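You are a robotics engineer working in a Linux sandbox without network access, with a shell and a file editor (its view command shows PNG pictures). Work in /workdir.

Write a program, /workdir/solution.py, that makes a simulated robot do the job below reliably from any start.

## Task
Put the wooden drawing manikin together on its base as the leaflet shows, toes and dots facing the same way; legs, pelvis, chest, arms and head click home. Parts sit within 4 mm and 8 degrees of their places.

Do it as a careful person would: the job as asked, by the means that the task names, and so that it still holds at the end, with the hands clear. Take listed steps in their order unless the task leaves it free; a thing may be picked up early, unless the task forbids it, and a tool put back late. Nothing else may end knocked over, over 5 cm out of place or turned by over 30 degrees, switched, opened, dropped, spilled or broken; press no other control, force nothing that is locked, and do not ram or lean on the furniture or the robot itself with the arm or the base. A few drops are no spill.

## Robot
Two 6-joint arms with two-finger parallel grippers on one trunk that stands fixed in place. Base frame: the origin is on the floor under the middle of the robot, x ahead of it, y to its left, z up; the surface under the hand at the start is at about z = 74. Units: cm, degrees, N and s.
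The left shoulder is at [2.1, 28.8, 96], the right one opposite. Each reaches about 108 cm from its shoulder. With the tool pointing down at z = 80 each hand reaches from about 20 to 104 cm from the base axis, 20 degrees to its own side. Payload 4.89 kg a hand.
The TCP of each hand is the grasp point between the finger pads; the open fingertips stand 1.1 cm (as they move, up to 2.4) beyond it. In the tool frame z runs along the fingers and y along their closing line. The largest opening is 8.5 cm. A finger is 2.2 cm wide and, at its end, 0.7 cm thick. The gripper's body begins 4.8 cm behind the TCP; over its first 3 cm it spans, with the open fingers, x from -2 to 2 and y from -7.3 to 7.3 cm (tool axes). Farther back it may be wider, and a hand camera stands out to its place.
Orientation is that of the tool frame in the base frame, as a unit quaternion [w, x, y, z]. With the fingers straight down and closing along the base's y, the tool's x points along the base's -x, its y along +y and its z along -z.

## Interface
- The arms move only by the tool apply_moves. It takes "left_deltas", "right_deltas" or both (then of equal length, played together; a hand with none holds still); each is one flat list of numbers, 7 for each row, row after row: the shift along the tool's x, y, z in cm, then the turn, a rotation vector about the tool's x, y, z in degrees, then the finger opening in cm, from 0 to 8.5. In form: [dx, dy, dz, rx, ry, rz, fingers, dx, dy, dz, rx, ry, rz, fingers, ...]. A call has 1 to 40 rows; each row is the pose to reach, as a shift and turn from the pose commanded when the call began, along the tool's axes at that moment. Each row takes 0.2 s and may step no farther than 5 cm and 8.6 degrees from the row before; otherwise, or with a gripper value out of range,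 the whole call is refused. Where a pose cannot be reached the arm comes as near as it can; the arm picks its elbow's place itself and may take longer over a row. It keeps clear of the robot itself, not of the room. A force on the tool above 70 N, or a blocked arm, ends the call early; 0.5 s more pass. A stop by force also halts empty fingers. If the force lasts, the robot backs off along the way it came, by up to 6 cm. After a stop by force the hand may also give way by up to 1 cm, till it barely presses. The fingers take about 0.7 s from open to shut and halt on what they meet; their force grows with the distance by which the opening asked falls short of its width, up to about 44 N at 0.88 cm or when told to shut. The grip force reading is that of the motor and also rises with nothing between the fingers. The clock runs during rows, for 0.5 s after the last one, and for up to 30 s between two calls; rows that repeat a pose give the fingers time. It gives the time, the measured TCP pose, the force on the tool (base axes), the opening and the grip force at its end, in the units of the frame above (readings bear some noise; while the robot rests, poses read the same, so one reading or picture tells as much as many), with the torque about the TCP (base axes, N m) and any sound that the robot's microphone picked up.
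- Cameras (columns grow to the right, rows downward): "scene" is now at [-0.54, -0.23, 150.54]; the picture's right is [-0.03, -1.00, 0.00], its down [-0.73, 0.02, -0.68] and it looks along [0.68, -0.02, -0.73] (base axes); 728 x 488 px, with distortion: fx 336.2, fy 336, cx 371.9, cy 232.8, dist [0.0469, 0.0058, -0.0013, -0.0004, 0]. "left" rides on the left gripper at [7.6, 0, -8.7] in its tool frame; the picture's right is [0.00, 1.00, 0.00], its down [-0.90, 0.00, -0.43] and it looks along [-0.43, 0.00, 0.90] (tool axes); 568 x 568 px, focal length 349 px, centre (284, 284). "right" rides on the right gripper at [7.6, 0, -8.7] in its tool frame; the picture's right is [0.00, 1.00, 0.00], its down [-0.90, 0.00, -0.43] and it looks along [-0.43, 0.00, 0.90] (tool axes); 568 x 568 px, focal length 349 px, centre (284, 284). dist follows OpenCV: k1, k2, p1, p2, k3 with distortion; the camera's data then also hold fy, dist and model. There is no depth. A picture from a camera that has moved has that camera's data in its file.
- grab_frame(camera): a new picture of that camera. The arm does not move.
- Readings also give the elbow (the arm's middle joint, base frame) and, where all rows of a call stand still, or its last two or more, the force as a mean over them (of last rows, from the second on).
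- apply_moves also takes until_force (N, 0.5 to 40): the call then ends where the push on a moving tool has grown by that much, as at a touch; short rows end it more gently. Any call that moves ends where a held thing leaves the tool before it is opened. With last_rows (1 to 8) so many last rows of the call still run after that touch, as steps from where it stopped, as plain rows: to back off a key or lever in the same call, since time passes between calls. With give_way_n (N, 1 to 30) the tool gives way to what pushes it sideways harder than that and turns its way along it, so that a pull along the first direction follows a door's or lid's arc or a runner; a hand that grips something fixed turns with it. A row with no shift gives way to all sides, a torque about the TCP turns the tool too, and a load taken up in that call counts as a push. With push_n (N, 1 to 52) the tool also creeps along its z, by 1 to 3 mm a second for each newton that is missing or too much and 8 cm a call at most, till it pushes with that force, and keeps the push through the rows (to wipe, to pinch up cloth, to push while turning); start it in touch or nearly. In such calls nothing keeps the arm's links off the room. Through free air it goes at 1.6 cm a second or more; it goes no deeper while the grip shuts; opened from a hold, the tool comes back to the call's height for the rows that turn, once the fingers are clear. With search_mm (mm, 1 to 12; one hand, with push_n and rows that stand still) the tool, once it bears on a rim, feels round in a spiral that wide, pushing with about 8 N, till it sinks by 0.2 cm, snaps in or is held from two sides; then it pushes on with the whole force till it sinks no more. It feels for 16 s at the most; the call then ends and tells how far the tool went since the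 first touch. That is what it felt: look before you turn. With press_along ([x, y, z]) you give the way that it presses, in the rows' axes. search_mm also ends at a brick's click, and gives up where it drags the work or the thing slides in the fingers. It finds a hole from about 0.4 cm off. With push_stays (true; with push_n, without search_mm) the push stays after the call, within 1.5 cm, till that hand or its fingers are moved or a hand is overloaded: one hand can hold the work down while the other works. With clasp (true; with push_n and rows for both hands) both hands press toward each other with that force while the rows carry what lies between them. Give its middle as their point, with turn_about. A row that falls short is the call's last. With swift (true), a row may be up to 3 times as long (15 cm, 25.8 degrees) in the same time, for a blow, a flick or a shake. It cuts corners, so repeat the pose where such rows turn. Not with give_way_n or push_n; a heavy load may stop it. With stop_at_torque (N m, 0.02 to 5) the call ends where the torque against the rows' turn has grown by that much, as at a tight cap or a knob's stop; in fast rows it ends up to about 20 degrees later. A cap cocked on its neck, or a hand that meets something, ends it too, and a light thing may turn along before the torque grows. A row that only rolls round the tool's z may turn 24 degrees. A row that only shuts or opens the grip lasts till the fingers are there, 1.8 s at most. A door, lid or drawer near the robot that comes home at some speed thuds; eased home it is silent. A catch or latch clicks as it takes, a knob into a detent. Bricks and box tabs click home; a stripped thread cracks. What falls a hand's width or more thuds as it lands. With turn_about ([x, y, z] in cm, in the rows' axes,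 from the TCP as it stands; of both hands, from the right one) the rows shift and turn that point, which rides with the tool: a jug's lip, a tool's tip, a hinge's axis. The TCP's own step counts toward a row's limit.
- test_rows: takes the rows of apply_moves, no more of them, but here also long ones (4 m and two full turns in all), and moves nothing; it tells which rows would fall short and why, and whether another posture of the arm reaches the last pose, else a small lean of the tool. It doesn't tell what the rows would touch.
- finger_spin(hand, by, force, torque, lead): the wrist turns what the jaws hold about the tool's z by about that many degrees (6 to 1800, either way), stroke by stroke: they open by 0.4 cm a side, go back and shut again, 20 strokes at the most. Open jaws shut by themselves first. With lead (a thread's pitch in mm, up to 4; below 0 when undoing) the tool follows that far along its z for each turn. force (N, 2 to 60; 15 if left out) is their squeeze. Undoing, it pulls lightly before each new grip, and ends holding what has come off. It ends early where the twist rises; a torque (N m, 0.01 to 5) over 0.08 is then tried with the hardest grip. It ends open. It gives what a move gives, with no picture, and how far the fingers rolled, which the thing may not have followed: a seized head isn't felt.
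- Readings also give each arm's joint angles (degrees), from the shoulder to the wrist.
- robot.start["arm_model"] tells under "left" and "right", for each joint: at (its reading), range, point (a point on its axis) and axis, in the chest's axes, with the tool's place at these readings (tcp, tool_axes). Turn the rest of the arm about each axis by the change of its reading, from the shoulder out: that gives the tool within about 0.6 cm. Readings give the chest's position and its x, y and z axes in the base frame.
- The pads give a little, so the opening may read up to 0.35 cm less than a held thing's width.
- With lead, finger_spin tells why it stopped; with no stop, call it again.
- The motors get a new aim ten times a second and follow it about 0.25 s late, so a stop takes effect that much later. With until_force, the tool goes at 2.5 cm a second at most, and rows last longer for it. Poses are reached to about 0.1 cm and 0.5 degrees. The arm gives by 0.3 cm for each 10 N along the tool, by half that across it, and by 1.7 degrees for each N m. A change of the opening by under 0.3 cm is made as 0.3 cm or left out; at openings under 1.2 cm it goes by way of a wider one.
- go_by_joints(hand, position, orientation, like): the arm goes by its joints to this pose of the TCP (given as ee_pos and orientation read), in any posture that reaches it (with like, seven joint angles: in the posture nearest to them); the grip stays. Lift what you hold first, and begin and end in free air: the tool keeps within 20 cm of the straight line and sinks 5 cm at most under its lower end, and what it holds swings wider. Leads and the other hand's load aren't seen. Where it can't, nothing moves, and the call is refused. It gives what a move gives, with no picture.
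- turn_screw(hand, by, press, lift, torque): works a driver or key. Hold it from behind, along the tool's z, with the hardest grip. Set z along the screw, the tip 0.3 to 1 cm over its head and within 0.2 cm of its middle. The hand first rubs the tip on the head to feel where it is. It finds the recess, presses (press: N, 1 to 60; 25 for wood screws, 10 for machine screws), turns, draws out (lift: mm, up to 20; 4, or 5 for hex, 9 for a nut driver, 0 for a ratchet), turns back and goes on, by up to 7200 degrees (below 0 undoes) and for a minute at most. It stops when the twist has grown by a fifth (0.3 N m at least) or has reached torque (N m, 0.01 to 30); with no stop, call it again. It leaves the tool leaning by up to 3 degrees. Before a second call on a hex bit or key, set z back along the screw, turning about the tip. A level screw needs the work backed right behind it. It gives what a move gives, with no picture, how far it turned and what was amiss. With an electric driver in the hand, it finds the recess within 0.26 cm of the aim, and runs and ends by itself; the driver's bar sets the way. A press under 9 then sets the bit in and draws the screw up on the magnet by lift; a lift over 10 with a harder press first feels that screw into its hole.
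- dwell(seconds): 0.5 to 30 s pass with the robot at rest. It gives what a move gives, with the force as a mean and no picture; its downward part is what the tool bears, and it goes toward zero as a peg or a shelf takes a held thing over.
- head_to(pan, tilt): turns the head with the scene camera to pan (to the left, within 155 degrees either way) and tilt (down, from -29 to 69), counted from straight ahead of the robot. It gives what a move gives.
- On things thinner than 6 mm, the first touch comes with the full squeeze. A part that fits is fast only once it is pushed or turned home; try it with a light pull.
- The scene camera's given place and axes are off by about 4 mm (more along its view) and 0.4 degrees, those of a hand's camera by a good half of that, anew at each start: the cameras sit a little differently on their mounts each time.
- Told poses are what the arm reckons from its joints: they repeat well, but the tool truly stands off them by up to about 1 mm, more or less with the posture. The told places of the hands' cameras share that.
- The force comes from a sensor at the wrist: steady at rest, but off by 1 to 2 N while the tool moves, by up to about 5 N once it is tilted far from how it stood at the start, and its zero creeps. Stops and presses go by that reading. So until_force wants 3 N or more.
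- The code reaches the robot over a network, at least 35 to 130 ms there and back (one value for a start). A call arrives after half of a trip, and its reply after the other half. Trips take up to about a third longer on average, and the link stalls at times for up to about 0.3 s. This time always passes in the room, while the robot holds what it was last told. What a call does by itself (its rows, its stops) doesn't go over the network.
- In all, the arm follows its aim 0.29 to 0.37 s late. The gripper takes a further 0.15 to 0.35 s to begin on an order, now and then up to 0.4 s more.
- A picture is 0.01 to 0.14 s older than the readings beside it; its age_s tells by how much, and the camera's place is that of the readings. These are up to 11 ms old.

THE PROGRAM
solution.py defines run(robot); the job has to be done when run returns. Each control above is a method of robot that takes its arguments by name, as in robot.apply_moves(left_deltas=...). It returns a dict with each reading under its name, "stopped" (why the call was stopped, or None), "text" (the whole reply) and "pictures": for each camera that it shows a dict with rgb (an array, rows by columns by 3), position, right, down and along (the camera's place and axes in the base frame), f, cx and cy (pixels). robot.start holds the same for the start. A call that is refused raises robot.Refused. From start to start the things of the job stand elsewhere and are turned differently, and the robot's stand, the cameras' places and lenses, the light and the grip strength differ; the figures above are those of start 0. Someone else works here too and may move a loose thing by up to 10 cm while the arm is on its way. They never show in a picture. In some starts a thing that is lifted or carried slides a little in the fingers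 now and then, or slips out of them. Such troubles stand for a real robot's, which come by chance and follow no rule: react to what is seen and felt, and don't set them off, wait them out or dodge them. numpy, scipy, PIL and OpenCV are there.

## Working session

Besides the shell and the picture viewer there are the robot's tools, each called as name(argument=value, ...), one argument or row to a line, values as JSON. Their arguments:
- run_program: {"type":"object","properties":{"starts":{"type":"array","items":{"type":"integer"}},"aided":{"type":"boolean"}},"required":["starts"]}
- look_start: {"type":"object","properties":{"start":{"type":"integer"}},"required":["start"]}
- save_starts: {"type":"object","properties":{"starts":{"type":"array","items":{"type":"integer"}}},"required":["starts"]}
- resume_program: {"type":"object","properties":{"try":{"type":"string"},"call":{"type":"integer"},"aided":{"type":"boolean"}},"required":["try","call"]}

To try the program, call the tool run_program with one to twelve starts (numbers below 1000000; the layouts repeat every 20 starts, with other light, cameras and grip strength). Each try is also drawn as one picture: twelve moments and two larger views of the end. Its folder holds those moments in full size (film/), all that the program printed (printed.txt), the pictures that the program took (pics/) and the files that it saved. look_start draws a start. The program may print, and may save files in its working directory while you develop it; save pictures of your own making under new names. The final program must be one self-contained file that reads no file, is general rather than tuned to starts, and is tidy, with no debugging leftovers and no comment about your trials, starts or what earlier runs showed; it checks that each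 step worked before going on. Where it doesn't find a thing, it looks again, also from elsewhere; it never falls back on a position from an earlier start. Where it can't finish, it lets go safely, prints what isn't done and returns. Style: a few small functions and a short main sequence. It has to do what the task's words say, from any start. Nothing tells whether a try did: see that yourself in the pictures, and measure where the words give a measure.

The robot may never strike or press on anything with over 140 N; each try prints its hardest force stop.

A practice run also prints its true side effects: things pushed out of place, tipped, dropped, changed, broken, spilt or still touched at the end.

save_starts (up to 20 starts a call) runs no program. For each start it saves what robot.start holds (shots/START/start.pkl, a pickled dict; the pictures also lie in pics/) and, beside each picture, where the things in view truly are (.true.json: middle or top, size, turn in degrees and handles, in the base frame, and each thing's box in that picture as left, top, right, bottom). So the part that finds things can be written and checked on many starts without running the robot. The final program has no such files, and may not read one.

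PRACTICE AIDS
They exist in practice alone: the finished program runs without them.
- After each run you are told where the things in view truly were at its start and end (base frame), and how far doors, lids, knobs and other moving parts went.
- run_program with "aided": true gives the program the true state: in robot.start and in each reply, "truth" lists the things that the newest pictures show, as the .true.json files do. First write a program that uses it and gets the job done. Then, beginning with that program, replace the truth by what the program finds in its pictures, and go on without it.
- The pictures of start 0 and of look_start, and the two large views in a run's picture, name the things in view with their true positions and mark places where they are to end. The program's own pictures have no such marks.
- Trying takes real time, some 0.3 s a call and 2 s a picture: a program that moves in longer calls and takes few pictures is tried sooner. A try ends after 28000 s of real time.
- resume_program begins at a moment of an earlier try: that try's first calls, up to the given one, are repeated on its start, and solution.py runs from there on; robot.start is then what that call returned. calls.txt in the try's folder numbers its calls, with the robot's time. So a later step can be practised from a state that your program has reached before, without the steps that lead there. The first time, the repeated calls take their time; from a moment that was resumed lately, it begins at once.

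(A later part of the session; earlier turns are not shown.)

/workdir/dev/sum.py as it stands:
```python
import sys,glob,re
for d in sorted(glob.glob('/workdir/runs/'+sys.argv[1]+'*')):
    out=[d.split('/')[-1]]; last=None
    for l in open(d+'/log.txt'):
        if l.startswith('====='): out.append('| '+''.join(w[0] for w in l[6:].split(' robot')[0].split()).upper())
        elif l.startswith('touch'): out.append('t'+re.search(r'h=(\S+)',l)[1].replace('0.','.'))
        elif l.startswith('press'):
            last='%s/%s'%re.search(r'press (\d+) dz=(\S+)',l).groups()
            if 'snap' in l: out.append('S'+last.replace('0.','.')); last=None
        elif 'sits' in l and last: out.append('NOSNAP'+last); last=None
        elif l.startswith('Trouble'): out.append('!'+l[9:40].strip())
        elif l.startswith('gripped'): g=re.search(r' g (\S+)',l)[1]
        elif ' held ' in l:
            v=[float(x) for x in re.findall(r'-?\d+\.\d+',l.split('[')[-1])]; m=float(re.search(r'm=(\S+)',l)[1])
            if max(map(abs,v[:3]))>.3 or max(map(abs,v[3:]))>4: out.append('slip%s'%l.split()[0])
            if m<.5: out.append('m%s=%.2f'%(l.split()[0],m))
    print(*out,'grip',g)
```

run_program(
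  starts=[4,5,6,7,8,9],
)

```text
start 4: the program crashed; ended at 1497 s after 653 calls; force stops 2, the hardest at 96 N; side effects: mk head is still touched; mk arm bent is still touched; picture: runs/016_start4/film.png
truly, at the start (base frame, cm): manikin base middle [76.8, 5.1, 74.9], turned -163.0 degrees; waist ball middle [63.9, 39.8, 74.9], turned -110.0 degrees; straight leg middle [65.2, -23.6, 75.1], turned -90.0 degrees; bent leg middle [66.6, 26.1, 75.1], turned -97.0 degrees; pelvis block middle [94.5, -10.3, 75.1], turned -101.0 degrees; chest block middle [90.8, 15.2, 75.7], turned -148.0 degrees; straight arm middle [88.4, 35.4, 74.7], turned -59.0 degrees; bent arm middle [77.8, -24.1, 74.6], turned -48.0 degrees; manikin head middle [76.0, -36.3, 75.4], turned 87.0 degrees
truly, at the end (base frame, cm): manikin base middle [83.7, -16.0, 77.3], turned -119.0 degrees; waist ball middle [83.5, -23.9, 94.4], turned 16.0 degrees; straight leg middle [82.6, -20.3, 84.3], turned -119.0 degrees; bent leg middle [82.6, -17.4, 85.5], turned -119.0 degrees; pelvis block middle [83.6, -23.5, 93.7], turned -120.0 degrees; chest block middle [83.3, -25.7, 98.7], turned -123.0 degrees; straight arm middle [85.4, -21.1, 96.0], turned -123.0 degrees; bent arm middle [80.1, -32.2, 100.1], turned -121.0 degrees; manikin head middle [78.2, -26.8, 96.2], turned -171.0 degrees; crayon box middle [73.0, 68.5, 74.8], turned 7.0 degrees
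truly, parts that move: red mailer right inner wall turns from 90 (shut) to 0 (open) degrees: 0 at the start, 0 to 0 on the way, 0 at the end; red mailer right wall top turns from 90 (shut) to 0 (open) degrees: -0 at the start, -0 to -0 on the way, -0 at the end; red mailer right outer wall turns from 90 (shut) to 0 (open) degrees: -0 at the start, -0 to -0 on the way, -0 at the end; red mailer right front ear turns from 90 (shut) to 0 (open) degrees: -0 at the start, -0 to -0 on the way, -0 at the end
Trouble: the base is not where it was
Trouble: the straight leg is no longer in the fingers
Trouble: the figure is not where it was
Trouble: the figure is not where it was
Trouble: the figure is not where it was
Trouble: the right hand did not arrive: stopped in row 16 (right hand): the force on the tool passed its limit at 94 N (the readings are from after the stop); the commanded pose is now the measured one
Traceback (most recent call last):
  File "solution.py", line 1301, in run
    free_hands(rig)
    ~~~~~~~~~~^^^^^
  File "solution.py", line 1273, in free_hands
    put_down(rig, hand, next(spots, rig.lay[part]))
    ~~~~~~~~^^^^^^^^^^^^^^^^^^^^^^^^^^^^^^^^^^^^^^^
  File "solution.py", line 1000, in put_down
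    rig.travel(hand, shift(3 * UP) @ at @ inv(in_hand))
    ~~~~~~~~~~^^^^^^^^^^^^^^^^^^^^^^^^^^^^^^^^^^^^^^^^^
  File "solution.py", line 595, in travel
    raise Trouble(f"the {hand} hand did not arrive: {self.reading['stopped']}")
<run_path>.Trouble: the right hand did not arrive: stopped in row 5 (right hand): the force on the tool passed its limit at 96 N (the readings are from after the stop); the commanded pose is now the measured one

start 5: the program ran to its end; ended at 1297 s after 576 calls; force stops 0; side effects: none; picture: runs/016_start5/film.png
truly, at the start (base frame, cm): manikin base middle [70.4, -1.5, 74.9], turned 162.0 degrees; waist ball middle [89.0, -18.6, 74.9], turned -89.0 degrees; straight leg middle [59.4, -24.5, 75.1], turned -89.0 degrees; bent leg middle [66.2, 24.2, 75.1], turned -88.0 degrees; pelvis block middle [79.3, -16.0, 75.1], turned 147.0 degrees; chest block middle [87.4, 16.6, 75.7], turned 127.0 degrees; straight arm middle [85.6, 25.8, 74.7], turned -88.0 degrees; bent arm middle [67.3, -22.2, 74.6], turned -88.0 degrees; manikin head middle [86.3, -3.2, 75.4], turned -158.0 degrees
truly, at the end (base frame, cm): manikin base middle [73.9, 5.9, 74.9], turned -28.0 degrees; waist ball middle [74.3, 6.8, 93.7], turned -54.0 degrees; straight leg middle [75.1, 5.2, 83.0], turned -27.0 degrees; bent leg middle [72.0, 5.3, 83.0], turned -28.0 degrees; pelvis block middle [74.3, 6.8, 92.9], turned -28.0 degrees; chest block middle [74.3, 6.8, 98.4], turned -27.0 degrees; straight arm middle [71.1, 8.4, 93.9], turned -26.0 degrees; bent arm middle [79.8, 4.0, 102.4], turned -27.0 degrees; manikin head middle [88.9, 8.9, 75.4], turned -158.0 degrees; crayon box middle [68.0, 63.5, 74.8], turned 7.0 degrees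; red mailer right inner wall middle [68.7, 72.6, 74.1], turned to 0.0 degrees (shut 90.0, open 0.0); nib box middle [79.0, 63.0, 74.8], turned -100.0 degrees; red mailer right front ear middle [61.1, 79.3, 74.1], turned to -0.0 degrees (shut 90.0, open 0.0); red mailer right wall top middle [68.7, 75.5, 74.1], turned to -0.0 degrees (shut 90.0, open 0.0)
truly, parts that move: red mailer right inner wall turns from 90 (shut) to 0 (open) degrees: 0 at the start, 0 to 0 on the way, 0 at the end; red mailer right front ear turns from 90 (shut) to 0 (open) degrees: -0 at the start, -0 to -0 on the way, -0 at the end; red mailer right wall top turns from 90 (shut) to 0 (open) degrees: -0 at the start, -0 to -0 on the way, -0 at the end; red mailer right outer wall turns from 90 (shut) to 0 (open) degrees: -0 at the start, -0 to -0 on the way, -0 at the end; red mailer right back ear turns from 90 (shut) to 0 (open) degrees: 0 at the start, 0 to 0 on the way, 0 at the end; red mailer right lid wing turns from 90 (shut) to 0 (open) degrees: 0 at the start, 0 to 0 on the way, 0 at the end
Trouble: the figure is not where it was
Trouble: the figure is not where it was
Trouble: the figure is not where it was
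Trouble: the base was not seen
Not done: the head is not on

start 6: the program ran to its end; ended at 1342 s after 647 calls; force stops 0; side effects: none; picture: runs/016_start6/film.png
truly, at the start (base frame, cm): manikin base middle [77.1, 9.3, 74.9], turned 178.0 degrees; waist ball middle [75.6, 22.3, 74.9], turned -8.0 degrees; straight leg middle [61.9, -23.4, 75.1], turned -94.0 degrees; bent leg middle [64.8, 22.3, 75.1], turned -84.0 degrees; pelvis block middle [76.3, -6.6, 75.1], turned 82.0 degrees; chest block middle [63.6, 41.2, 75.7], turned 138.0 degrees; straight arm middle [77.8, 37.9, 74.7], turned -114.0 degrees; bent arm middle [83.7, -23.6, 74.6], turned -91.0 degrees; manikin head middle [64.0, 0.6, 75.4], turned -50.0 degrees
truly, at the end (base frame, cm): manikin base middle [76.4, 13.1, 74.9], turned -29.0 degrees; waist ball middle [76.8, 13.9, 93.7], turned 108.0 degrees; straight leg middle [77.6, 12.4, 83.0], turned -29.0 degrees; bent leg middle [74.5, 12.5, 83.0], turned -28.0 degrees; pelvis block middle [76.9, 14.0, 92.9], turned -30.0 degrees; chest block middle [76.9, 14.0, 98.4], turned -30.0 degrees; straight arm middle [73.7, 15.7, 93.9], turned -27.0 degrees; bent arm middle [82.2, 10.9, 102.4], turned -30.0 degrees; manikin head middle [65.1, -5.9, 75.4], turned -47.0 degrees; crayon box middle [68.0, 68.5, 74.8], turned 7.0 degrees
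truly, parts that move: red mailer right inner wall turns from 90 (shut) to 0 (open) degrees: 0 at the start, 0 to 0 on the way, 0 at the end; red mailer right wall top turns from 90 (shut) to 0 (open) degrees: -0 at the start, -0 to -0 on the way, -0 at the end; red mailer right outer wall turns from 90 (shut) to 0 (open) degrees: -0 at the start, -0 to -0 on the way, -0 at the end; red mailer right front ear turns from 90 (shut) to 0 (open) degrees: -0 at the start, -0 to -0 on the way, -0 at the end; red mailer right back ear turns from 90 (shut) to 0 (open) degrees: 0 at the start, 0 to 0 on the way, 0 at the end
Trouble: the figure is not where it was
Trouble: the figure is not where it was
Trouble: the figure is not where it was
Trouble: the figure is not where it was
Not done: the head is not on

start 7: the program ran to its end; ended at 1232 s after 520 calls; force stops 0; side effects: mk head on the floor; picture: runs/016_start7/film.png
truly, at the start (base frame, cm): manikin base middle [76.3, -3.6, 74.9], turned 13.0 degrees; waist ball middle [69.9, -18.5, 74.9], turned -5.0 degrees; straight leg middle [59.4, -27.3, 75.1], turned -92.0 degrees; bent leg middle [62.8, 15.9, 75.1], turned -95.0 degrees; pelvis block middle [62.4, -4.5, 75.1], turned -47.0 degrees; chest block middle [90.5, -3.8, 75.7], turned 54.0 degrees; straight arm middle [81.7, 21.6, 74.7], turned -93.0 degrees; bent arm middle [68.5, -32.6, 74.6], turned -70.0 degrees; manikin head middle [86.2, -15.2, 75.4], turned 121.0 degrees
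truly, at the end (base frame, cm): manikin base middle [81.1, -1.8, 74.9], turned -112.0 degrees; waist ball middle [82.1, -2.1, 93.7], turned 116.0 degrees; straight leg middle [80.6, -3.1, 83.0], turned -112.0 degrees; bent leg middle [80.4, 0.0, 83.0], turned -113.0 degrees; pelvis block middle [82.1, -2.2, 92.9], turned -113.0 degrees; chest block middle [82.1, -2.2, 98.4], turned -113.0 degrees; straight arm middle [83.5, 1.1, 93.9], turned -114.0 degrees; bent arm middle [79.7, -7.9, 102.4], turned -113.0 degrees; manikin head middle [40.9, -4.6, 1.4], turned 108.0 degrees; crayon box middle [68.0, 63.5, 74.8], turned 7.0 degrees; red mailer right inner wall middle [68.7, 72.6, 74.1], turned to 0.0 degrees (shut 90.0, open 0.0); nib box middle [79.0, 63.0, 74.8], turned -100.0 degrees; red mailer right front ear middle [61.1, 79.3, 74.1], turned to -0.0 degrees (shut 90.0, open 0.0); red mailer right wall top middle [68.7, 75.5, 74.1], turned to -0.0 degrees (shut 90.0, open 0.0)
truly, parts that move: red mailer right inner wall turns from 90 (shut) to 0 (open) degrees: 0 at the start, 0 to 0 on the way, 0 at the end; red mailer right front ear turns from 90 (shut) to 0 (open) degrees: -0 at the start, -0 to -0 on the way, -0 at the end; red mailer right wall top turns from 90 (shut) to 0 (open) degrees: -0 at the start, -0 to -0 on the way, -0 at the end; red mailer right outer wall turns from 90 (shut) to 0 (open) degrees: -0 at the start, -0 to -0 on the way, -0 at the end; red mailer right back ear turns from 90 (shut) to 0 (open) degrees: 0 at the start, 0 to 0 on the way, 0 at the end; red mailer right lid wing turns from 90 (shut) to 0 (open) degrees: 0 at the start, 0 to 0 on the way, 0 at the end
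Trouble: the straight leg is not where it was
Trouble: the figure is not where it was
Trouble: the left hand did not arrive: stopped in row 6 (right hand): the held thing left the tool; the commanded pose is now the measured one
Trouble: the head is no longer in the fingers
Trouble: the head has not been seen
Not done: the head is not on

start 8: the program ran to its end; ended at 1215 s after 555 calls; force stops 0; side effects: mk base on the floor; mk leg straight on the floor; mk pelvis on the floor; mk waist on the floor; mk chest on the floor; mk arm straight on the floor; picture: runs/016_start8/film.png
truly, at the start (base frame, cm): manikin base middle [81.2, -16.7, 74.9], turned -134.0 degrees; waist ball middle [62.3, -0.9, 74.9], turned 112.0 degrees; straight leg middle [68.1, -40.1, 75.1], turned -53.0 degrees; bent leg middle [69.0, 15.3, 75.1], turned -97.0 degrees; pelvis block middle [98.8, -7.9, 75.1], turned 42.0 degrees; chest block middle [82.5, 8.6, 75.7], turned -63.0 degrees; straight arm middle [87.5, 19.0, 74.7], turned -73.0 degrees; bent arm middle [89.7, -42.0, 74.6], turned -104.0 degrees; manikin head middle [65.8, -23.1, 75.4], turned 127.0 degrees
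truly, at the end (base frame, cm): manikin base middle [17.7, -24.1, 6.4], turned -90.0 degrees; waist ball middle [56.3, -7.1, 2.0], turned 133.0 degrees; straight leg middle [47.4, -13.3, 1.7], turned 132.0 degrees; pelvis block middle [55.6, -7.7, 2.2], turned 132.0 degrees; chest block middle [59.8, -4.1, 1.8], turned 132.0 degrees; straight arm middle [58.8, -9.7, 2.4], turned 132.0 degrees; bent arm middle [58.6, 3.2, 1.2], turned 132.0 degrees; manikin head middle [64.7, -24.2, 75.4], turned 127.0 degrees; crayon box middle [73.0, 53.5, 74.8], turned 7.0 degrees; red mailer right front ear middle [66.1, 69.3, 74.1], turned to -0.0 degrees (shut 90.0, open 0.0); red mailer right inner wall middle [73.7, 62.6, 74.1], turned to 0.0 degrees (shut 90.0, open 0.0); red mailer right wall top middle [73.7, 65.5, 74.1], turned to -0.0 degrees (shut 90.0, open 0.0); red mailer right outer wall middle [73.7, 68.5, 74.1], turned to -0.0 degrees (shut 90.0, open 0.0)
truly, parts that move: red mailer right front ear turns from 90 (shut) to 0 (open) degrees: -0 at the start, -0 to -0 on the way, -0 at the end; red mailer right inner wall turns from 90 (shut) to 0 (open) degrees: 0 at the start, 0 to 0 on the way, 0 at the end; red mailer right wall top turns from 90 (shut) to 0 (open) degrees: -0 at the start, -0 to -0 on the way, -0 at the end; red mailer right outer wall turns from 90 (shut) to 0 (open) degrees: -0 at the start, -0 to -0 on the way, -0 at the end; red mailer right back ear turns from 90 (shut) to 0 (open) degrees: 0 at the start, 0 to 0 on the way, 0 at the end
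Trouble: the figure is not where it was
Trouble: the base was not seen
Trouble: the base was not seen
Trouble: the base was not seen
Not done: the head is not on

start 9: the program ran to its end; ended at 1570 s after 763 calls; force stops 0; side effects: none; picture: runs/016_start9/film.png
truly, at the start (base frame, cm): manikin base middle [69.3, 8.7, 74.9], turned 79.0 degrees; waist ball middle [62.9, -4.4, 74.9], turned 153.0 degrees; straight leg middle [64.9, -18.7, 75.1], turned -101.0 degrees; bent leg middle [62.0, 27.4, 75.1], turned -99.0 degrees; pelvis block middle [89.5, -19.0, 75.1], turned 52.0 degrees; chest block middle [74.0, 50.1, 75.7], turned -50.0 degrees; straight arm middle [75.7, 27.8, 74.7], turned -91.0 degrees; bent arm middle [78.2, -22.1, 74.6], turned -94.0 degrees; manikin head middle [82.3, 14.7, 75.4], turned 81.0 degrees
truly, at the end (base frame, cm): manikin base middle [74.4, 8.7, 74.9], turned -25.0 degrees; waist ball middle [74.8, 9.5, 93.7], turned 158.0 degrees; straight leg middle [75.7, 8.1, 83.0], turned -24.0 degrees; bent leg middle [72.5, 8.0, 83.0], turned -25.0 degrees; pelvis block middle [74.8, 9.6, 92.9], turned -24.0 degrees; chest block middle [74.8, 9.6, 98.4], turned -24.0 degrees; straight arm middle [71.5, 11.1, 93.9], turned -25.0 degrees; bent arm middle [80.4, 7.0, 102.4], turned -24.0 degrees; manikin head middle [71.6, 23.8, 75.4], turned 79.0 degrees; crayon box middle [68.0, 73.5, 74.8], turned 7.0 degrees
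truly, parts that move: red mailer right inner wall turns from 90 (shut) to 0 (open) degrees: 0 at the start, 0 to 0 on the way, 0 at the end; red mailer right wall top turns from 90 (shut) to 0 (open) degrees: -0 at the start, -0 to -0 on the way, -0 at the end; red mailer right back ear turns from 90 (shut) to 0 (open) degrees: 0 at the start, 0 to 0 on the way, 0 at the end; red mailer right outer wall turns from 90 (shut) to 0 (open) degrees: -0 at the start, -0 to -0 on the way, -0 at the end
Trouble: the bent arm is no longer in the fingers
Trouble: the figure is not where it was
Trouble: the figure is not where it was
Trouble: the head does not go in
Trouble: the head does not go in
Not done: the head is not on
```

```bash
cd /workdir && ls && wc -l src/* && python3 dev/sum.py 016
```

```text
__pycache__
dev
pics
runs
shots
solution.py
src
start0
   78 src/00_head.py
  121 src/10_parts.py
   71 src/20_arms.py
  175 src/30_vision.py
  168 src/40_rig.py
  112 src/50_find.py
  124 src/60_plan.py
  454 src/70_steps.py
 1303 total
016_start4 !the base is not where it was | SL !the straight leg is no longer i | SL t.10 S20/-.18 | BL slip29 t.11 S12/-.17 | P t.13 S12/-.13 | WB t.03 | C t1.04 t.17 S12/-.12 | BA t.09 S16/-.11 | SA t1.45 t.14 S12/-.16 | H t.60 t.56 !the figure is not where it was | H slip86 !the figure is not where it was | H t.99 t.99 t.65 t.61 !the figure is not where it was !the right hand did not arrive: grip 36.0
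016_start5 | SL slip8 t.11 S16/-.18 | BL slip14 t.13 S12/-.14 | P t.12 S12/-.11 | WB t.02 | C t-.09 S20/-.36 | BA t1.33 t.10 S12/-.12 | SA t.14 S20/-.45 | H t.80 t.63 !the figure is not where it was | H t.80 t.63 !the figure is not where it was | H slip80 t.77 t.58 !the figure is not where it was !the base was not seen grip 37.2
016_start6 | SL t.10 S16/-.12 | BL t.10 S12/-.11 | P t.14 S20/-.15 | WB t.03 | C t.15 S16/-.11 | BA t.11 S12/-.14 | SA t.17 S12/-.18 | H t.71 t.50 !the figure is not where it was | H t.69 t.59 t.96 t.96 t.74 t.68 t.93 t.90 t.96 t.56 !the figure is not where it was | H t.70 t.56 !the figure is not where it was | H t.70 t.61 t.67 t.63 t.81 t.70 !the figure is not where it was grip 35.6
016_start7 | SL !the straight leg is not where i | SL slip13 t.09 S16/-.16 | BL slip22 t.12 S12/-.16 | P slip27 t.24 S12/-.17 | WB t.01 | C t.18 S12/-.11 | BA slip56 slip57 t.12 S12/-.13 | SA t.11 S12/-.15 | H t.61 t.56 !the figure is not where it was | H !the left hand did not arrive: s !the head is no longer in the fi | H !the head has not been seen grip 39.4
016_start8 | SL t.09 S16/-.13 | BL t.10 S16/-.47 | P t.18 S20/-.13 | WB t.02 | C t.12 S12/-.13 | BA t.10 S12/-.11 | SA t.19 S16/-.23 | H t.74 t.59 !the figure is not where it was !the base was not seen !the base was not seen !the base was not seen grip 32.8
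016_start9 | SL t.09 S16/-.12 | BL t.14 S12/-.15 | P t.16 NOSNAP24/-2.43 | WB t.01 | C slip44 t.14 S12/-.10 | BA slip49 !the bent arm is no longer in th | BA slip53 t.09 S12/-.11 | SA t1.41 t.12 S16/-.24 | H t.60 t.50 !the figure is not where it was | H slip78 t.66 t.57 !the figure is not where it was | H t.52 t.49 t.56 t.52 t.54 t.51 t.93 t.53 t.60 t.56 t.52 t.51 !the head does not go in | H t.59 t.52 t.57 t.54 t.56 t.51 t.57 t.54 t.57 t.54 t.56 t.52 !the head does not go in grip 32.0
```

```bash
cd /workdir && cat src/70_steps*
```

```text
# ---------------------------------------------------------------- looking over the table

SWEEPS = [[(68, 33, 0, 88), (68, 8, 0, 88), (86, 10, 0, 72), (82, 36, 0, 72)],  # x, y, bearing and dip, for the left hand
          [(68, 54, 30, 80), (66, 16, -70, 70), (80, 0, -70, 65), (90, 24, -30, 72)],
          [(85, 55, 20, 65), (74, 25, 60, 80), (66, 0, 0, 60), (95, 5, 0, 60)]]


def most_certain(sightings, least):
    """The poses of the parts, from the best of the sightings that don't contradict each other."""
    found = {}
    for certainty, body in sorted(sightings, key=lambda sighting: -sighting[0]):
        middle = apply(body.at, body.part.middle)
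        if certainty > least and all(norm(middle - apply(at, p.middle)) > 2.5 for p, at in found.items()):
            found.setdefault(body.part, body.at)
    return found


def map_leaflets(views):
    """Points that fill the room over and behind the white sheets in these views."""
    cells = np.array(list(product(range(70, 135, 2), range(-70, 110, 2), [TABLE])))
    votes = 0
    for view in views:
        pixels = view.pixels(cells)
        seen = view.inside(pixels) & ~pick_out(cover(view, view.fingers, grow=5), pixels)
        votes = votes + seen * (pick_out(paper_mask(view), pixels) - .4)
    return np.vstack([cells[votes > .5] + [h / 4, 0, h] for h in range(0, 30, 2)])


def sweep(rig, stops):
    views = []
    for hand, (x, y, bearing, dip) in product(SIDE, stops):
        rig.park(OTHER[hand])
        with suppress(Trouble):
            bearings = ALL_ROUND + bearing * SIDE[hand]
            views.append(rig.view_of(hand, [x, y * SIDE[hand], TABLE], (42, 50), bearings, (dip, dip - 15)))
    return views


def survey(rig):
    """Looks over the table, from more and more places, till it has seen the base and all loose parts."""
    views, bases, parts = [], [], []
    for stops in SWEEPS:
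        new = sweep(rig, stops)
        views += new
        bases += [sighting for view in new for sighting in sight_base(view, rig.done)]
        rig.base = most_certain(bases, .5).get(figure_of(rig.done), rig.base)
        parts += [sighting for view in new for sighting in sight_parts(view, rig.done, rig.base)]
        rig.loose = most_certain(parts, .45)
        debug("survey", new, [Body(p, at, FIXED) for p, at in rig.things().items()])
        if most_certain(bases, .5) and len(most_certain(parts, .6)) + rig.done == len(ORDER):
            break
    if not most_certain(bases, .5):
        raise Trouble("the base was not seen")
    if rig.work_area is None:
        rig.leaflets = map_leaflets(views)
        rig.work_area = Delaunay(np.vstack([apply(at, part.skin[::9])[:, :2] for part, at in rig.things().items()]))


def close_views(rig, part):
    """Two views of a loose part from close by: from above, and aslant."""
    at = rig.loose[part]
    target = apply(at, part.middle)
    faces = [heading(side * at[:3, 1]) for side in (1, -1) if part in DOTS and abs(at[2, 1]) < .5]
    for hand in sorted(SIDE, key=lambda h: -SIDE[h] * target[1]):
        rig.park(OTHER[hand])
        with suppress(Trouble):
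            first = rig.view_of(hand, target, (25, 32, 42), ALL_ROUND, (82, 70, 58))
            aside = heading(first.camera[:3, 2]) - SIDE[hand] * np.array([60, -60, 90, -90, 120, -120, 30, -30])
            return [first, rig.view_of(hand, target, (25, 32, 42), [*faces, *aside], (62, 50))]
    raise Trouble("no camera can get close")


def examine(rig, part):
    """Makes sure from close by which way a loose part lies, and where."""
    if part not in rig.loose:
        raise Trouble(f"the {part.name} has not been seen")
    views = close_views(rig, part)
    sightings = [s for view in views for s in sight_parts(view, rig.done, rig.base)]
    bodies = [Body(part, body.at, (1, 1, .5, 5, 5, 15)) for _, body in sightings if body.part is part]
    for body in bodies:
        fit([body, rig.figure()], views)
    debug("examine", views, bodies)
    best = max(bodies, key=lambda body: body.match, default=None)
    if best is None or best.match < .6:
        raise Trouble(f"the {part.name} is not where it was")
    rig.loose.update({**most_certain(sightings, .8), part: right_way_round(part, best.at, views)})


# ---------------------------------------------------------------- handling loose parts

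SLIDES = np.array([shift([x, 0, z]) for x, z in product(np.arange(-1.8, 1.9, .15), repeat=2)])
SLIPS = np.vstack([SLIDES @ turn(Y, angle) for angle in np.arange(-24, 25, 1.2)])


def track_held(rig, hand, views, figure_spread=FIXED):
    """Finds how the held part sits in the fingers, and returns its pose and the figure as they are seen."""
    (part, in_hand), tool = rig.held[hand], rig.tool(hand)

    def fitted(motion):
        bodies = [Body(part, motion @ tool @ in_hand, HELD), rig.figure(figure_spread)]
        fit(bodies, views, (10, 6, 4, 3, 2, 2))
        return bodies

    tries = [fitted(np.eye(4))]
    if tries[0][0].match < .75:
        tries += map(fitted, search(Body(part, tool @ in_hand, HELD), tries[0][1:], views, tool @ SLIPS @ inv(tool)))
    held, figure = max(tries, key=lambda bodies: bodies[0].match)
    debug("held", views, [held, figure], inv(tool) @ held.at @ inv(in_hand))
    if held.match < .4:
        raise Trouble(f"the {part.name} has shifted in the fingers")
    rig.held[hand] = part, inv(tool) @ held.at
    return held.at, figure


def take(rig, hand, part, at):
    rig.set_fingers(hand, 0)
    if rig.opening(hand) < 1:
        raise Trouble(f"the fingers missed the {part.name}")
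    rig.held[hand] = part, inv(rig.tool(hand)) @ at


def pick_up(rig, part, way, width):
    """Takes a loose part by the planned grip, after a last look from just above it."""
    hand = way.hand
    rig.park(OTHER[hand])
    rig.set_fingers(hand, width + 2)
    rig.travel(hand, shift(4 * UP) @ rig.loose[part] @ way.hold)
    body, view = Body(part, rig.loose[part], (1, 1, .05, 1, 1, 10)), rig.look(hand)
    fit([body, rig.figure()], [view])
    debug("before grip", [view], [body])
    if body.match < .55:
        raise Trouble(f"the {part.name} is not where it was")
    rig.loose[part] = body.at
    tool = body.at @ way.hold
    rig.glide(hand, shift(3.5 * UP) @ tool)
    if not rig.glide(hand, tool, step=.5, until_force=5):
        if rig.tool(hand)[2, 3] > tool[2, 3] + .4:
            raise Trouble(f"the fingers met something beside the {part.name}")
        rig.nudge(hand, .3 * UP)
    take(rig, hand, part, body.at)
    say(rig, hand, "gripped")
    rig.lay[part] = rig.loose.pop(part)
    rig.nudge(hand, 5 * UP, step=.7)
    track_held(rig, hand, [rig.look(hand)])


def put_down(rig, hand, at):
    part, in_hand = rig.held[hand]
    rig.travel(hand, shift(3 * UP) @ at @ inv(in_hand))
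    rig.nudge(hand, -3.1 * UP, step=.3, until_force=3)
    rig.loose[rig.held.pop(hand)[0]] = rig.tool(hand) @ in_hand
    rig.set_fingers(hand, rig.opening(hand) + 2)
    rig.nudge(hand, 5 * UP)


def move_aside(rig, part, is_good=None, keep_clear=()):
    """Moves a loose part to a free spot, to one that passes the test if there is any."""
    at, reachable = rig.loose[part], reach_test(rig, part)
    hands = sorted(SIDE, key=lambda hand: -SIDE[hand] * at[1, 3])
    ways = list(reachable([Way(hand, hold, None) for hold in part_holds(part, at) for hand in hands], at))
    spots = free_spots(rig, part, at, keep_clear) if ways else []
    for new in chain(filter(is_good, spots) if is_good else [], spots):
        for way in reachable(ways, new):
            pick_up(rig, part, way, part.grip.width)
            return put_down(rig, way.hand, new)
    raise Trouble(f"the {part.name} can't be moved to a better spot")


def lay_ready(rig, part):
    """Moves a loose part if, when its turn comes, it can't be gripped as it must be to go on."""
    later = foresee(rig, part)
    reachable = reach_test(later, part)
    if not any(reachable(ways_home(later, part, rig.loose[part]), rig.loose[part])):
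        examine(rig, part)
        best = ways_home(later, part, rig.loose[part])[:4]
        move_aside(rig, part, lambda new: any(reachable(best, new, part.grip.width + 1)))


def hand_over(rig, part, giver, taker, meeting):
    """Picks up a leg that lies on the wrong side, and takes it from its far side with the other hand."""
    pick_up(rig, part, giver, SECOND_GRIPS[part].width)
    rig.travel(giver.hand, meeting @ inv(rig.held[giver.hand][1]))
    at, _ = track_held(rig, giver.hand, [rig.look(giver.hand)])
    rig.set_fingers(taker.hand, part.grip.width + 2.5)
    rig.travel(taker.hand, at @ shift(-9 * X) @ taker.hold)
    at, _ = track_held(rig, giver.hand, [rig.look(taker.hand)])
    if not rig.glide(taker.hand, at @ taker.hold, step=.5, until_force=5):
        rig.nudge(taker.hand, -8 * at[:3, 0])
        raise Trouble("the hands touched")
    take(rig, taker.hand, part, at)
    say(rig, taker.hand, "took")
    del rig.held[giver.hand]
    rig.lay[part] = shift([*at[:2, 3], TABLE]) @ part.rests[0]
    rig.set_fingers(giver.hand, SECOND_GRIPS[part].width + 2.5)
    rig.nudge(giver.hand, 8 * at[:3, 0])
    rig.park(giver.hand)
    track_held(rig, taker.hand, [rig.look(taker.hand)])


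def fetch(rig, part):
    """Gets a part into a hand by a grip with which it can be put on, and returns that way."""
    for _ in range(3):
        examine(rig, part)
        at, reachable = rig.loose[part], reach_test(rig, part)
        if part in SECOND_GRIPS and at[2, 0] > .5:
            grip = SECOND_GRIPS[part]
            givers = reachable([Way(hand, hold, None) for hold in holds(at, grip, TABLE) for hand in SIDE], at, grip.width)
            for giver, taker in product(givers, ways_home(rig, part, shift(TABLE * UP) @ part.rests[0])):
                for meeting in meetings(rig, part, giver, taker) if giver.hand != taker.hand else []:
                    hand_over(rig, part, giver, taker, meeting)
                    return taker
            move_aside(rig, part)
        else:
            for way in reachable(ways_home(rig, part, at), at):
                pick_up(rig, part, way, part.grip.width)
                return way
            lay_ready(rig, part)
    raise Trouble(f"no grip was found for the {part.name}")


# ---------------------------------------------------------------- the base

def slide_base(rig, goal):
    """Slides and turns the base toward the goal, as far as one grip allows."""
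    track, rooms = base_track(rig.base, goal), {hand: rig.room(hand, BASE) for hand in SIDE}

    def stroke(way):
        return len(list(takewhile(lambda T: can_work(way.hand, rooms[way.hand], T @ way.hold, 5, 4 * UP), track)))

    way = max((Way(hand, hold, None) for hold in base_holds() for hand in SIDE), key=lambda w: stroke(w) * -w.hold[2, 2])
    hand, count = way.hand, stroke(way)
    if count < 2:
        raise Trouble("the base is out of reach")
    rig.park(OTHER[hand])
    rig.set_fingers(hand, 5)
    rig.travel(hand, shift(4 * UP) @ track[0] @ way.hold)
    at = check_base(rig, hand)
    rig.glide(hand, shift(2 * UP) @ at @ way.hold)
    if not rig.nudge(hand, -2 * UP, step=.3, until_force=4):
        rig.nudge(hand, .2 * UP)
    rig.set_fingers(hand, 3.5)
    say(rig, hand, "base gripped")
    if rig.opening(hand) > 3.7:
        rig.play(hand, [T @ way.hold for T in base_track(at, goal)[:count]], until_force=15)
    rig.base = rig.tool(hand) @ inv(way.hold)
    rig.set_fingers(hand, 5)
    rig.nudge(hand, 4 * UP, step=.7)
    check_base(rig, hand)


def check_base(rig, hand):
    x, y = rig.base[:2, 3]
    base = Body(BASE, shift([x, y, TABLE]) @ turn(UP, heading(rig.base[:3, 0])), (1, 1, .2, .01, .01, 10))
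    view = rig.look(hand)
    fit([base], [view])
    debug("base", [view], [base])
    if base.match < .5:
        raise Trouble("the base is not where it was")
    rig.base = base.at
    return base.at


def place_base(rig):
    """Brings the base to where both hands can work on the figure, after clearing its way."""
    goal = base_goal(rig)
    for part in in_the_way(rig, goal):
        examine(rig, part)
        move_aside(rig, part, keep_clear=[(BASE, T) for T in base_track(rig.base, goal)])
    for _ in range(5):
        if np.all(apart(rig.base, goal) < [1.5, 3]):
            return
        slide_base(rig, goal)
    raise Trouble("the base did not follow the hand")


def calibrate(rig):
    """Measures how the hands' cameras sit on their mounts, from views round the base."""
    for hand in SIDE:
        rig.park(OTHER[hand])
        views = [rig.view_of(hand, rig.base[:3, 3] + UP, (17, 21, 26), ALL_ROUND + bearing * SIDE[hand], (dip, dip + 12))
                 for bearing, dip in ((70, 70), (0, 85), (-55, 32), (-150, 45))]
        base = Body(BASE, rig.base, (.5, .5, .3, .01, .01, 5))
        error = fit([base], views, mount_spread=.25)
        debug("calibrate", views, [base], error)
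        if base.match < .7:
            raise Trouble("the base is not where it was")
        rig.mount_error[hand], rig.base = rig.mount_error[hand] @ error, base.at


# ---------------------------------------------------------------- putting a part on

IN_JOINT = .32


def line_up(rig, way, aside):
    """Brings the held part just over its joint, by what both cameras show."""
    part = rig.held[way.hand][0]
    for spread in [SETTLED] + [FIXED] * 5:
        at, figure = track_held(rig, way.hand, [rig.look(hand) for hand in SIDE], spread)
        if figure.match < .35:
            raise Trouble("the figure is not where it was")
        if spread is SETTLED:
            rig.base = figure.at
        goal = shift((part.entry + .3) * UP) @ rig.base @ part.place @ shift(aside) @ way.spin
        miss = apart(goal @ part.joint, at @ part.joint)
        print("   off", tw(inv(goal @ part.joint) @ at @ part.joint))
        tool = goal @ inv(rig.held[way.hand][1])
        if rig.room(way.hand)(joints_for(way.hand, shift(-part.entry * UP) @ tool), hand_balls(part.grip.width)) < 0:
            raise Trouble(f"the {part.name} sits badly in the fingers")
        if miss[0] > .3:
            rig.glide(way.hand, shift(.5 * UP) @ tool, step=.3)
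        if np.any(miss > [.05, .7]):
            rig.glide(way.hand, tool, step=.3)
        if np.all(miss < [.15, 1.5]):
            return
    raise Trouble(f"the {part.name} could not be lined up")


def lower(rig, hand):
    """Lowers the held part till it touches, and returns how far above its place it then is."""
    part, in_hand = rig.held[hand]

    def height():
        return ((rig.tool(hand) @ in_hand - rig.base @ part.place) @ part.joint)[2, 3]

    rig.nudge(hand, -(height() + .3) * UP, step=.1, until_force=4.5)
    say(rig, hand, f"touch h={height():.2f}")
    return height()


def wiggle(rig, hand):
    """Turns and shifts the held part a little to and fro, under a light push."""
    part, in_hand = rig.held[hand]
    joint = shift((rig.tool(hand) @ in_hand @ part.joint)[:3, 3])
    sways = [shift([.1 * np.sin(2 * a), .1 * np.sin(3 * a), -.1]) @ turn(UP, 3.5 * np.sin(a))
             for a in np.linspace(0, 2 * np.pi, 21)]
    rig.play(hand, [joint @ sway @ inv(joint) @ rig.tool(hand) for sway in sways], until_force=9)


def lower_in(rig, way):
    """Gets the held part into its joint; if it stays on the rim, it is lifted and tried a little to the side."""
    hand, part, hover = way.hand, rig.held[way.hand][0], rig.tool(way.hand)
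    for aside in (0 * X, 0 * X, Y, -Y, X, -X):
        line_up(rig, way, .12 * aside)
        if lower(rig, hand) < IN_JOINT:
            return
        wiggle(rig, hand)
        if (height := lower(rig, hand)) < IN_JOINT:
            return
        rig.nudge(hand, (part.entry + HOVER - height) * UP, step=.3)
        rig.glide(hand, hover, step=.5)
    raise Trouble(f"the {part.name} does not go in")


def press(rig, hand):
    """Presses down harder and harder, till there is a click or the fingers slide."""
    start = rig.tool(hand)
    give = -UP - start[:3, 2] * start[2, 2]  # the arm gives twice as much along the tool as across it
    for force in (12, 16, 20, 24, 29, 35):
        if "snap" in rig.heard or rig.tool(hand)[2, 3] < start[2, 3] - .6:
            break
        rig.glide(hand, shift(give / -give[2] * (.3 + .055 * force)) @ start, step=.07, until_force=force)
        say(rig, hand, f"press {force} dz={rig.tool(hand)[2, 3] - start[2, 3]:.2f}")


def press_on_top(rig, hand, part):
    """Presses a part that sits loosely in its joint with the tips of the shut fingers."""
    top = apply(rig.base @ part.place, part.top)
    rig.park(OTHER[hand])
    rig.set_fingers(hand, 0)
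    rig.travel(hand, frame(Y, -UP, top + (fingertip(0) + 1.5) * UP))
    if not rig.nudge(hand, -2 * UP, step=.15, until_force=4):
        press(rig, hand)
    rig.nudge(hand, 3 * UP, step=.5)


def is_seated(rig, part, views):
    """Whether the pictures show the part in its place on the figure."""
    body, figure = Body(part, rig.base @ part.place, HELD), Body(figure_of(ORDER.index(part)), rig.base, STANDING)
    fit([body, figure], views, (8, 5, 3, 2, 2))
    debug("left", views, [body, figure])
    print("   sits", tw(inv(figure.at @ part.place) @ body.at), tw(figure.at))
    if figure.match > .5:
        rig.base = figure.at
    return body.match > .45 and np.all(apart(figure.at @ part.place, body.at) < [.4, 8])


def put_on(rig, part):
    """Fetches a part, stands it over its place, presses it home and lets go."""
    way = fetch(rig, part)
    hand, home = way.hand, rig.base @ part.place
    hover = shift([1.5 * np.sign(part.place[0, 3]), 0, part.entry + HOVER])
    rig.travel(hand, home @ hover @ way.spin @ inv(rig.held[hand][1]))
    across = [heading(rig.tool(hand)[:3, 2]) + s * a for a in (90, 110, 70, 130, 50, 150) for s in (SIDE[hand], -SIDE[hand])]
    rig.view_of(OTHER[hand], (home @ part.joint)[:3, 3] + part.entry * UP, (22, 26, 32), across, (28, 38, 18, 48))
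    rig.heard = ""
    lower_in(rig, way)
    if part is not WAIST and part.name not in SKIP_PRESS:
        press(rig, hand)
    del rig.held[hand]
    rig.set_fingers(hand, rig.opening(hand) + .8)
    rig.nudge(hand, -4 * rig.tool(hand)[:3, 2], step=.6)
    if not is_seated(rig, part, [rig.look(h) for h in SIDE]) and "snap" not in rig.heard:
        raise Trouble(f"the {part.name} did not stay in its place")
    rig.done += 1
    if part is not WAIST and "snap" not in rig.heard:
        press_on_top(rig, hand, part)
        if "snap" not in rig.heard:
            rig.faults.append(f"the {part.name} did not click home")
    rig.park(OTHER[hand])


# ---------------------------------------------------------------- the job

def free_hands(rig):
    """Lays down what the hands hold, and takes them out of the way."""
    for hand in sorted(SIDE, key=lambda h: h in rig.held):
        if hand in rig.held:
            part, in_hand = rig.held[hand]
            reachable, ways = reach_test(rig, part), [Way(hand, inv(in_hand), None)]
            spots = (at for at in free_spots(rig, part, rig.lay[part]) if any(reachable(ways, shift(1.5 * UP) @ at)))
            put_down(rig, hand, next(spots, rig.lay[part]))
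        rig.park(hand)


def build(rig):
    """Puts on the parts that are still loose, in the leaflet's order."""
    if not rig.done:
        place_base(rig)
        calibrate(rig)
    for part in ORDER[rig.done:]:
        checkpoint(rig, part.name)
        if part is PELVIS:  # the hands can still reach across the figure
            for later in list(rig.loose):
                lay_ready(rig, later)
        put_on(rig, part)


def run(robot):
    rig, setbacks = Rig(robot), Counter()
    while rig.done < len(ORDER) and setbacks[rig.done] < 4:
        try:
            free_hands(rig)
            if setbacks or not restore(rig):
                survey(rig)
            build(rig)
        except Trouble as trouble:
            print("Trouble:", trouble)
            setbacks[rig.done] += 1
    free_hands(rig)
    faults = rig.faults + [f"the {part.name} is not on" for part in ORDER[rig.done:]]
    print("Not done: " + "; ".join(faults) if faults else "The manikin is together.")
```

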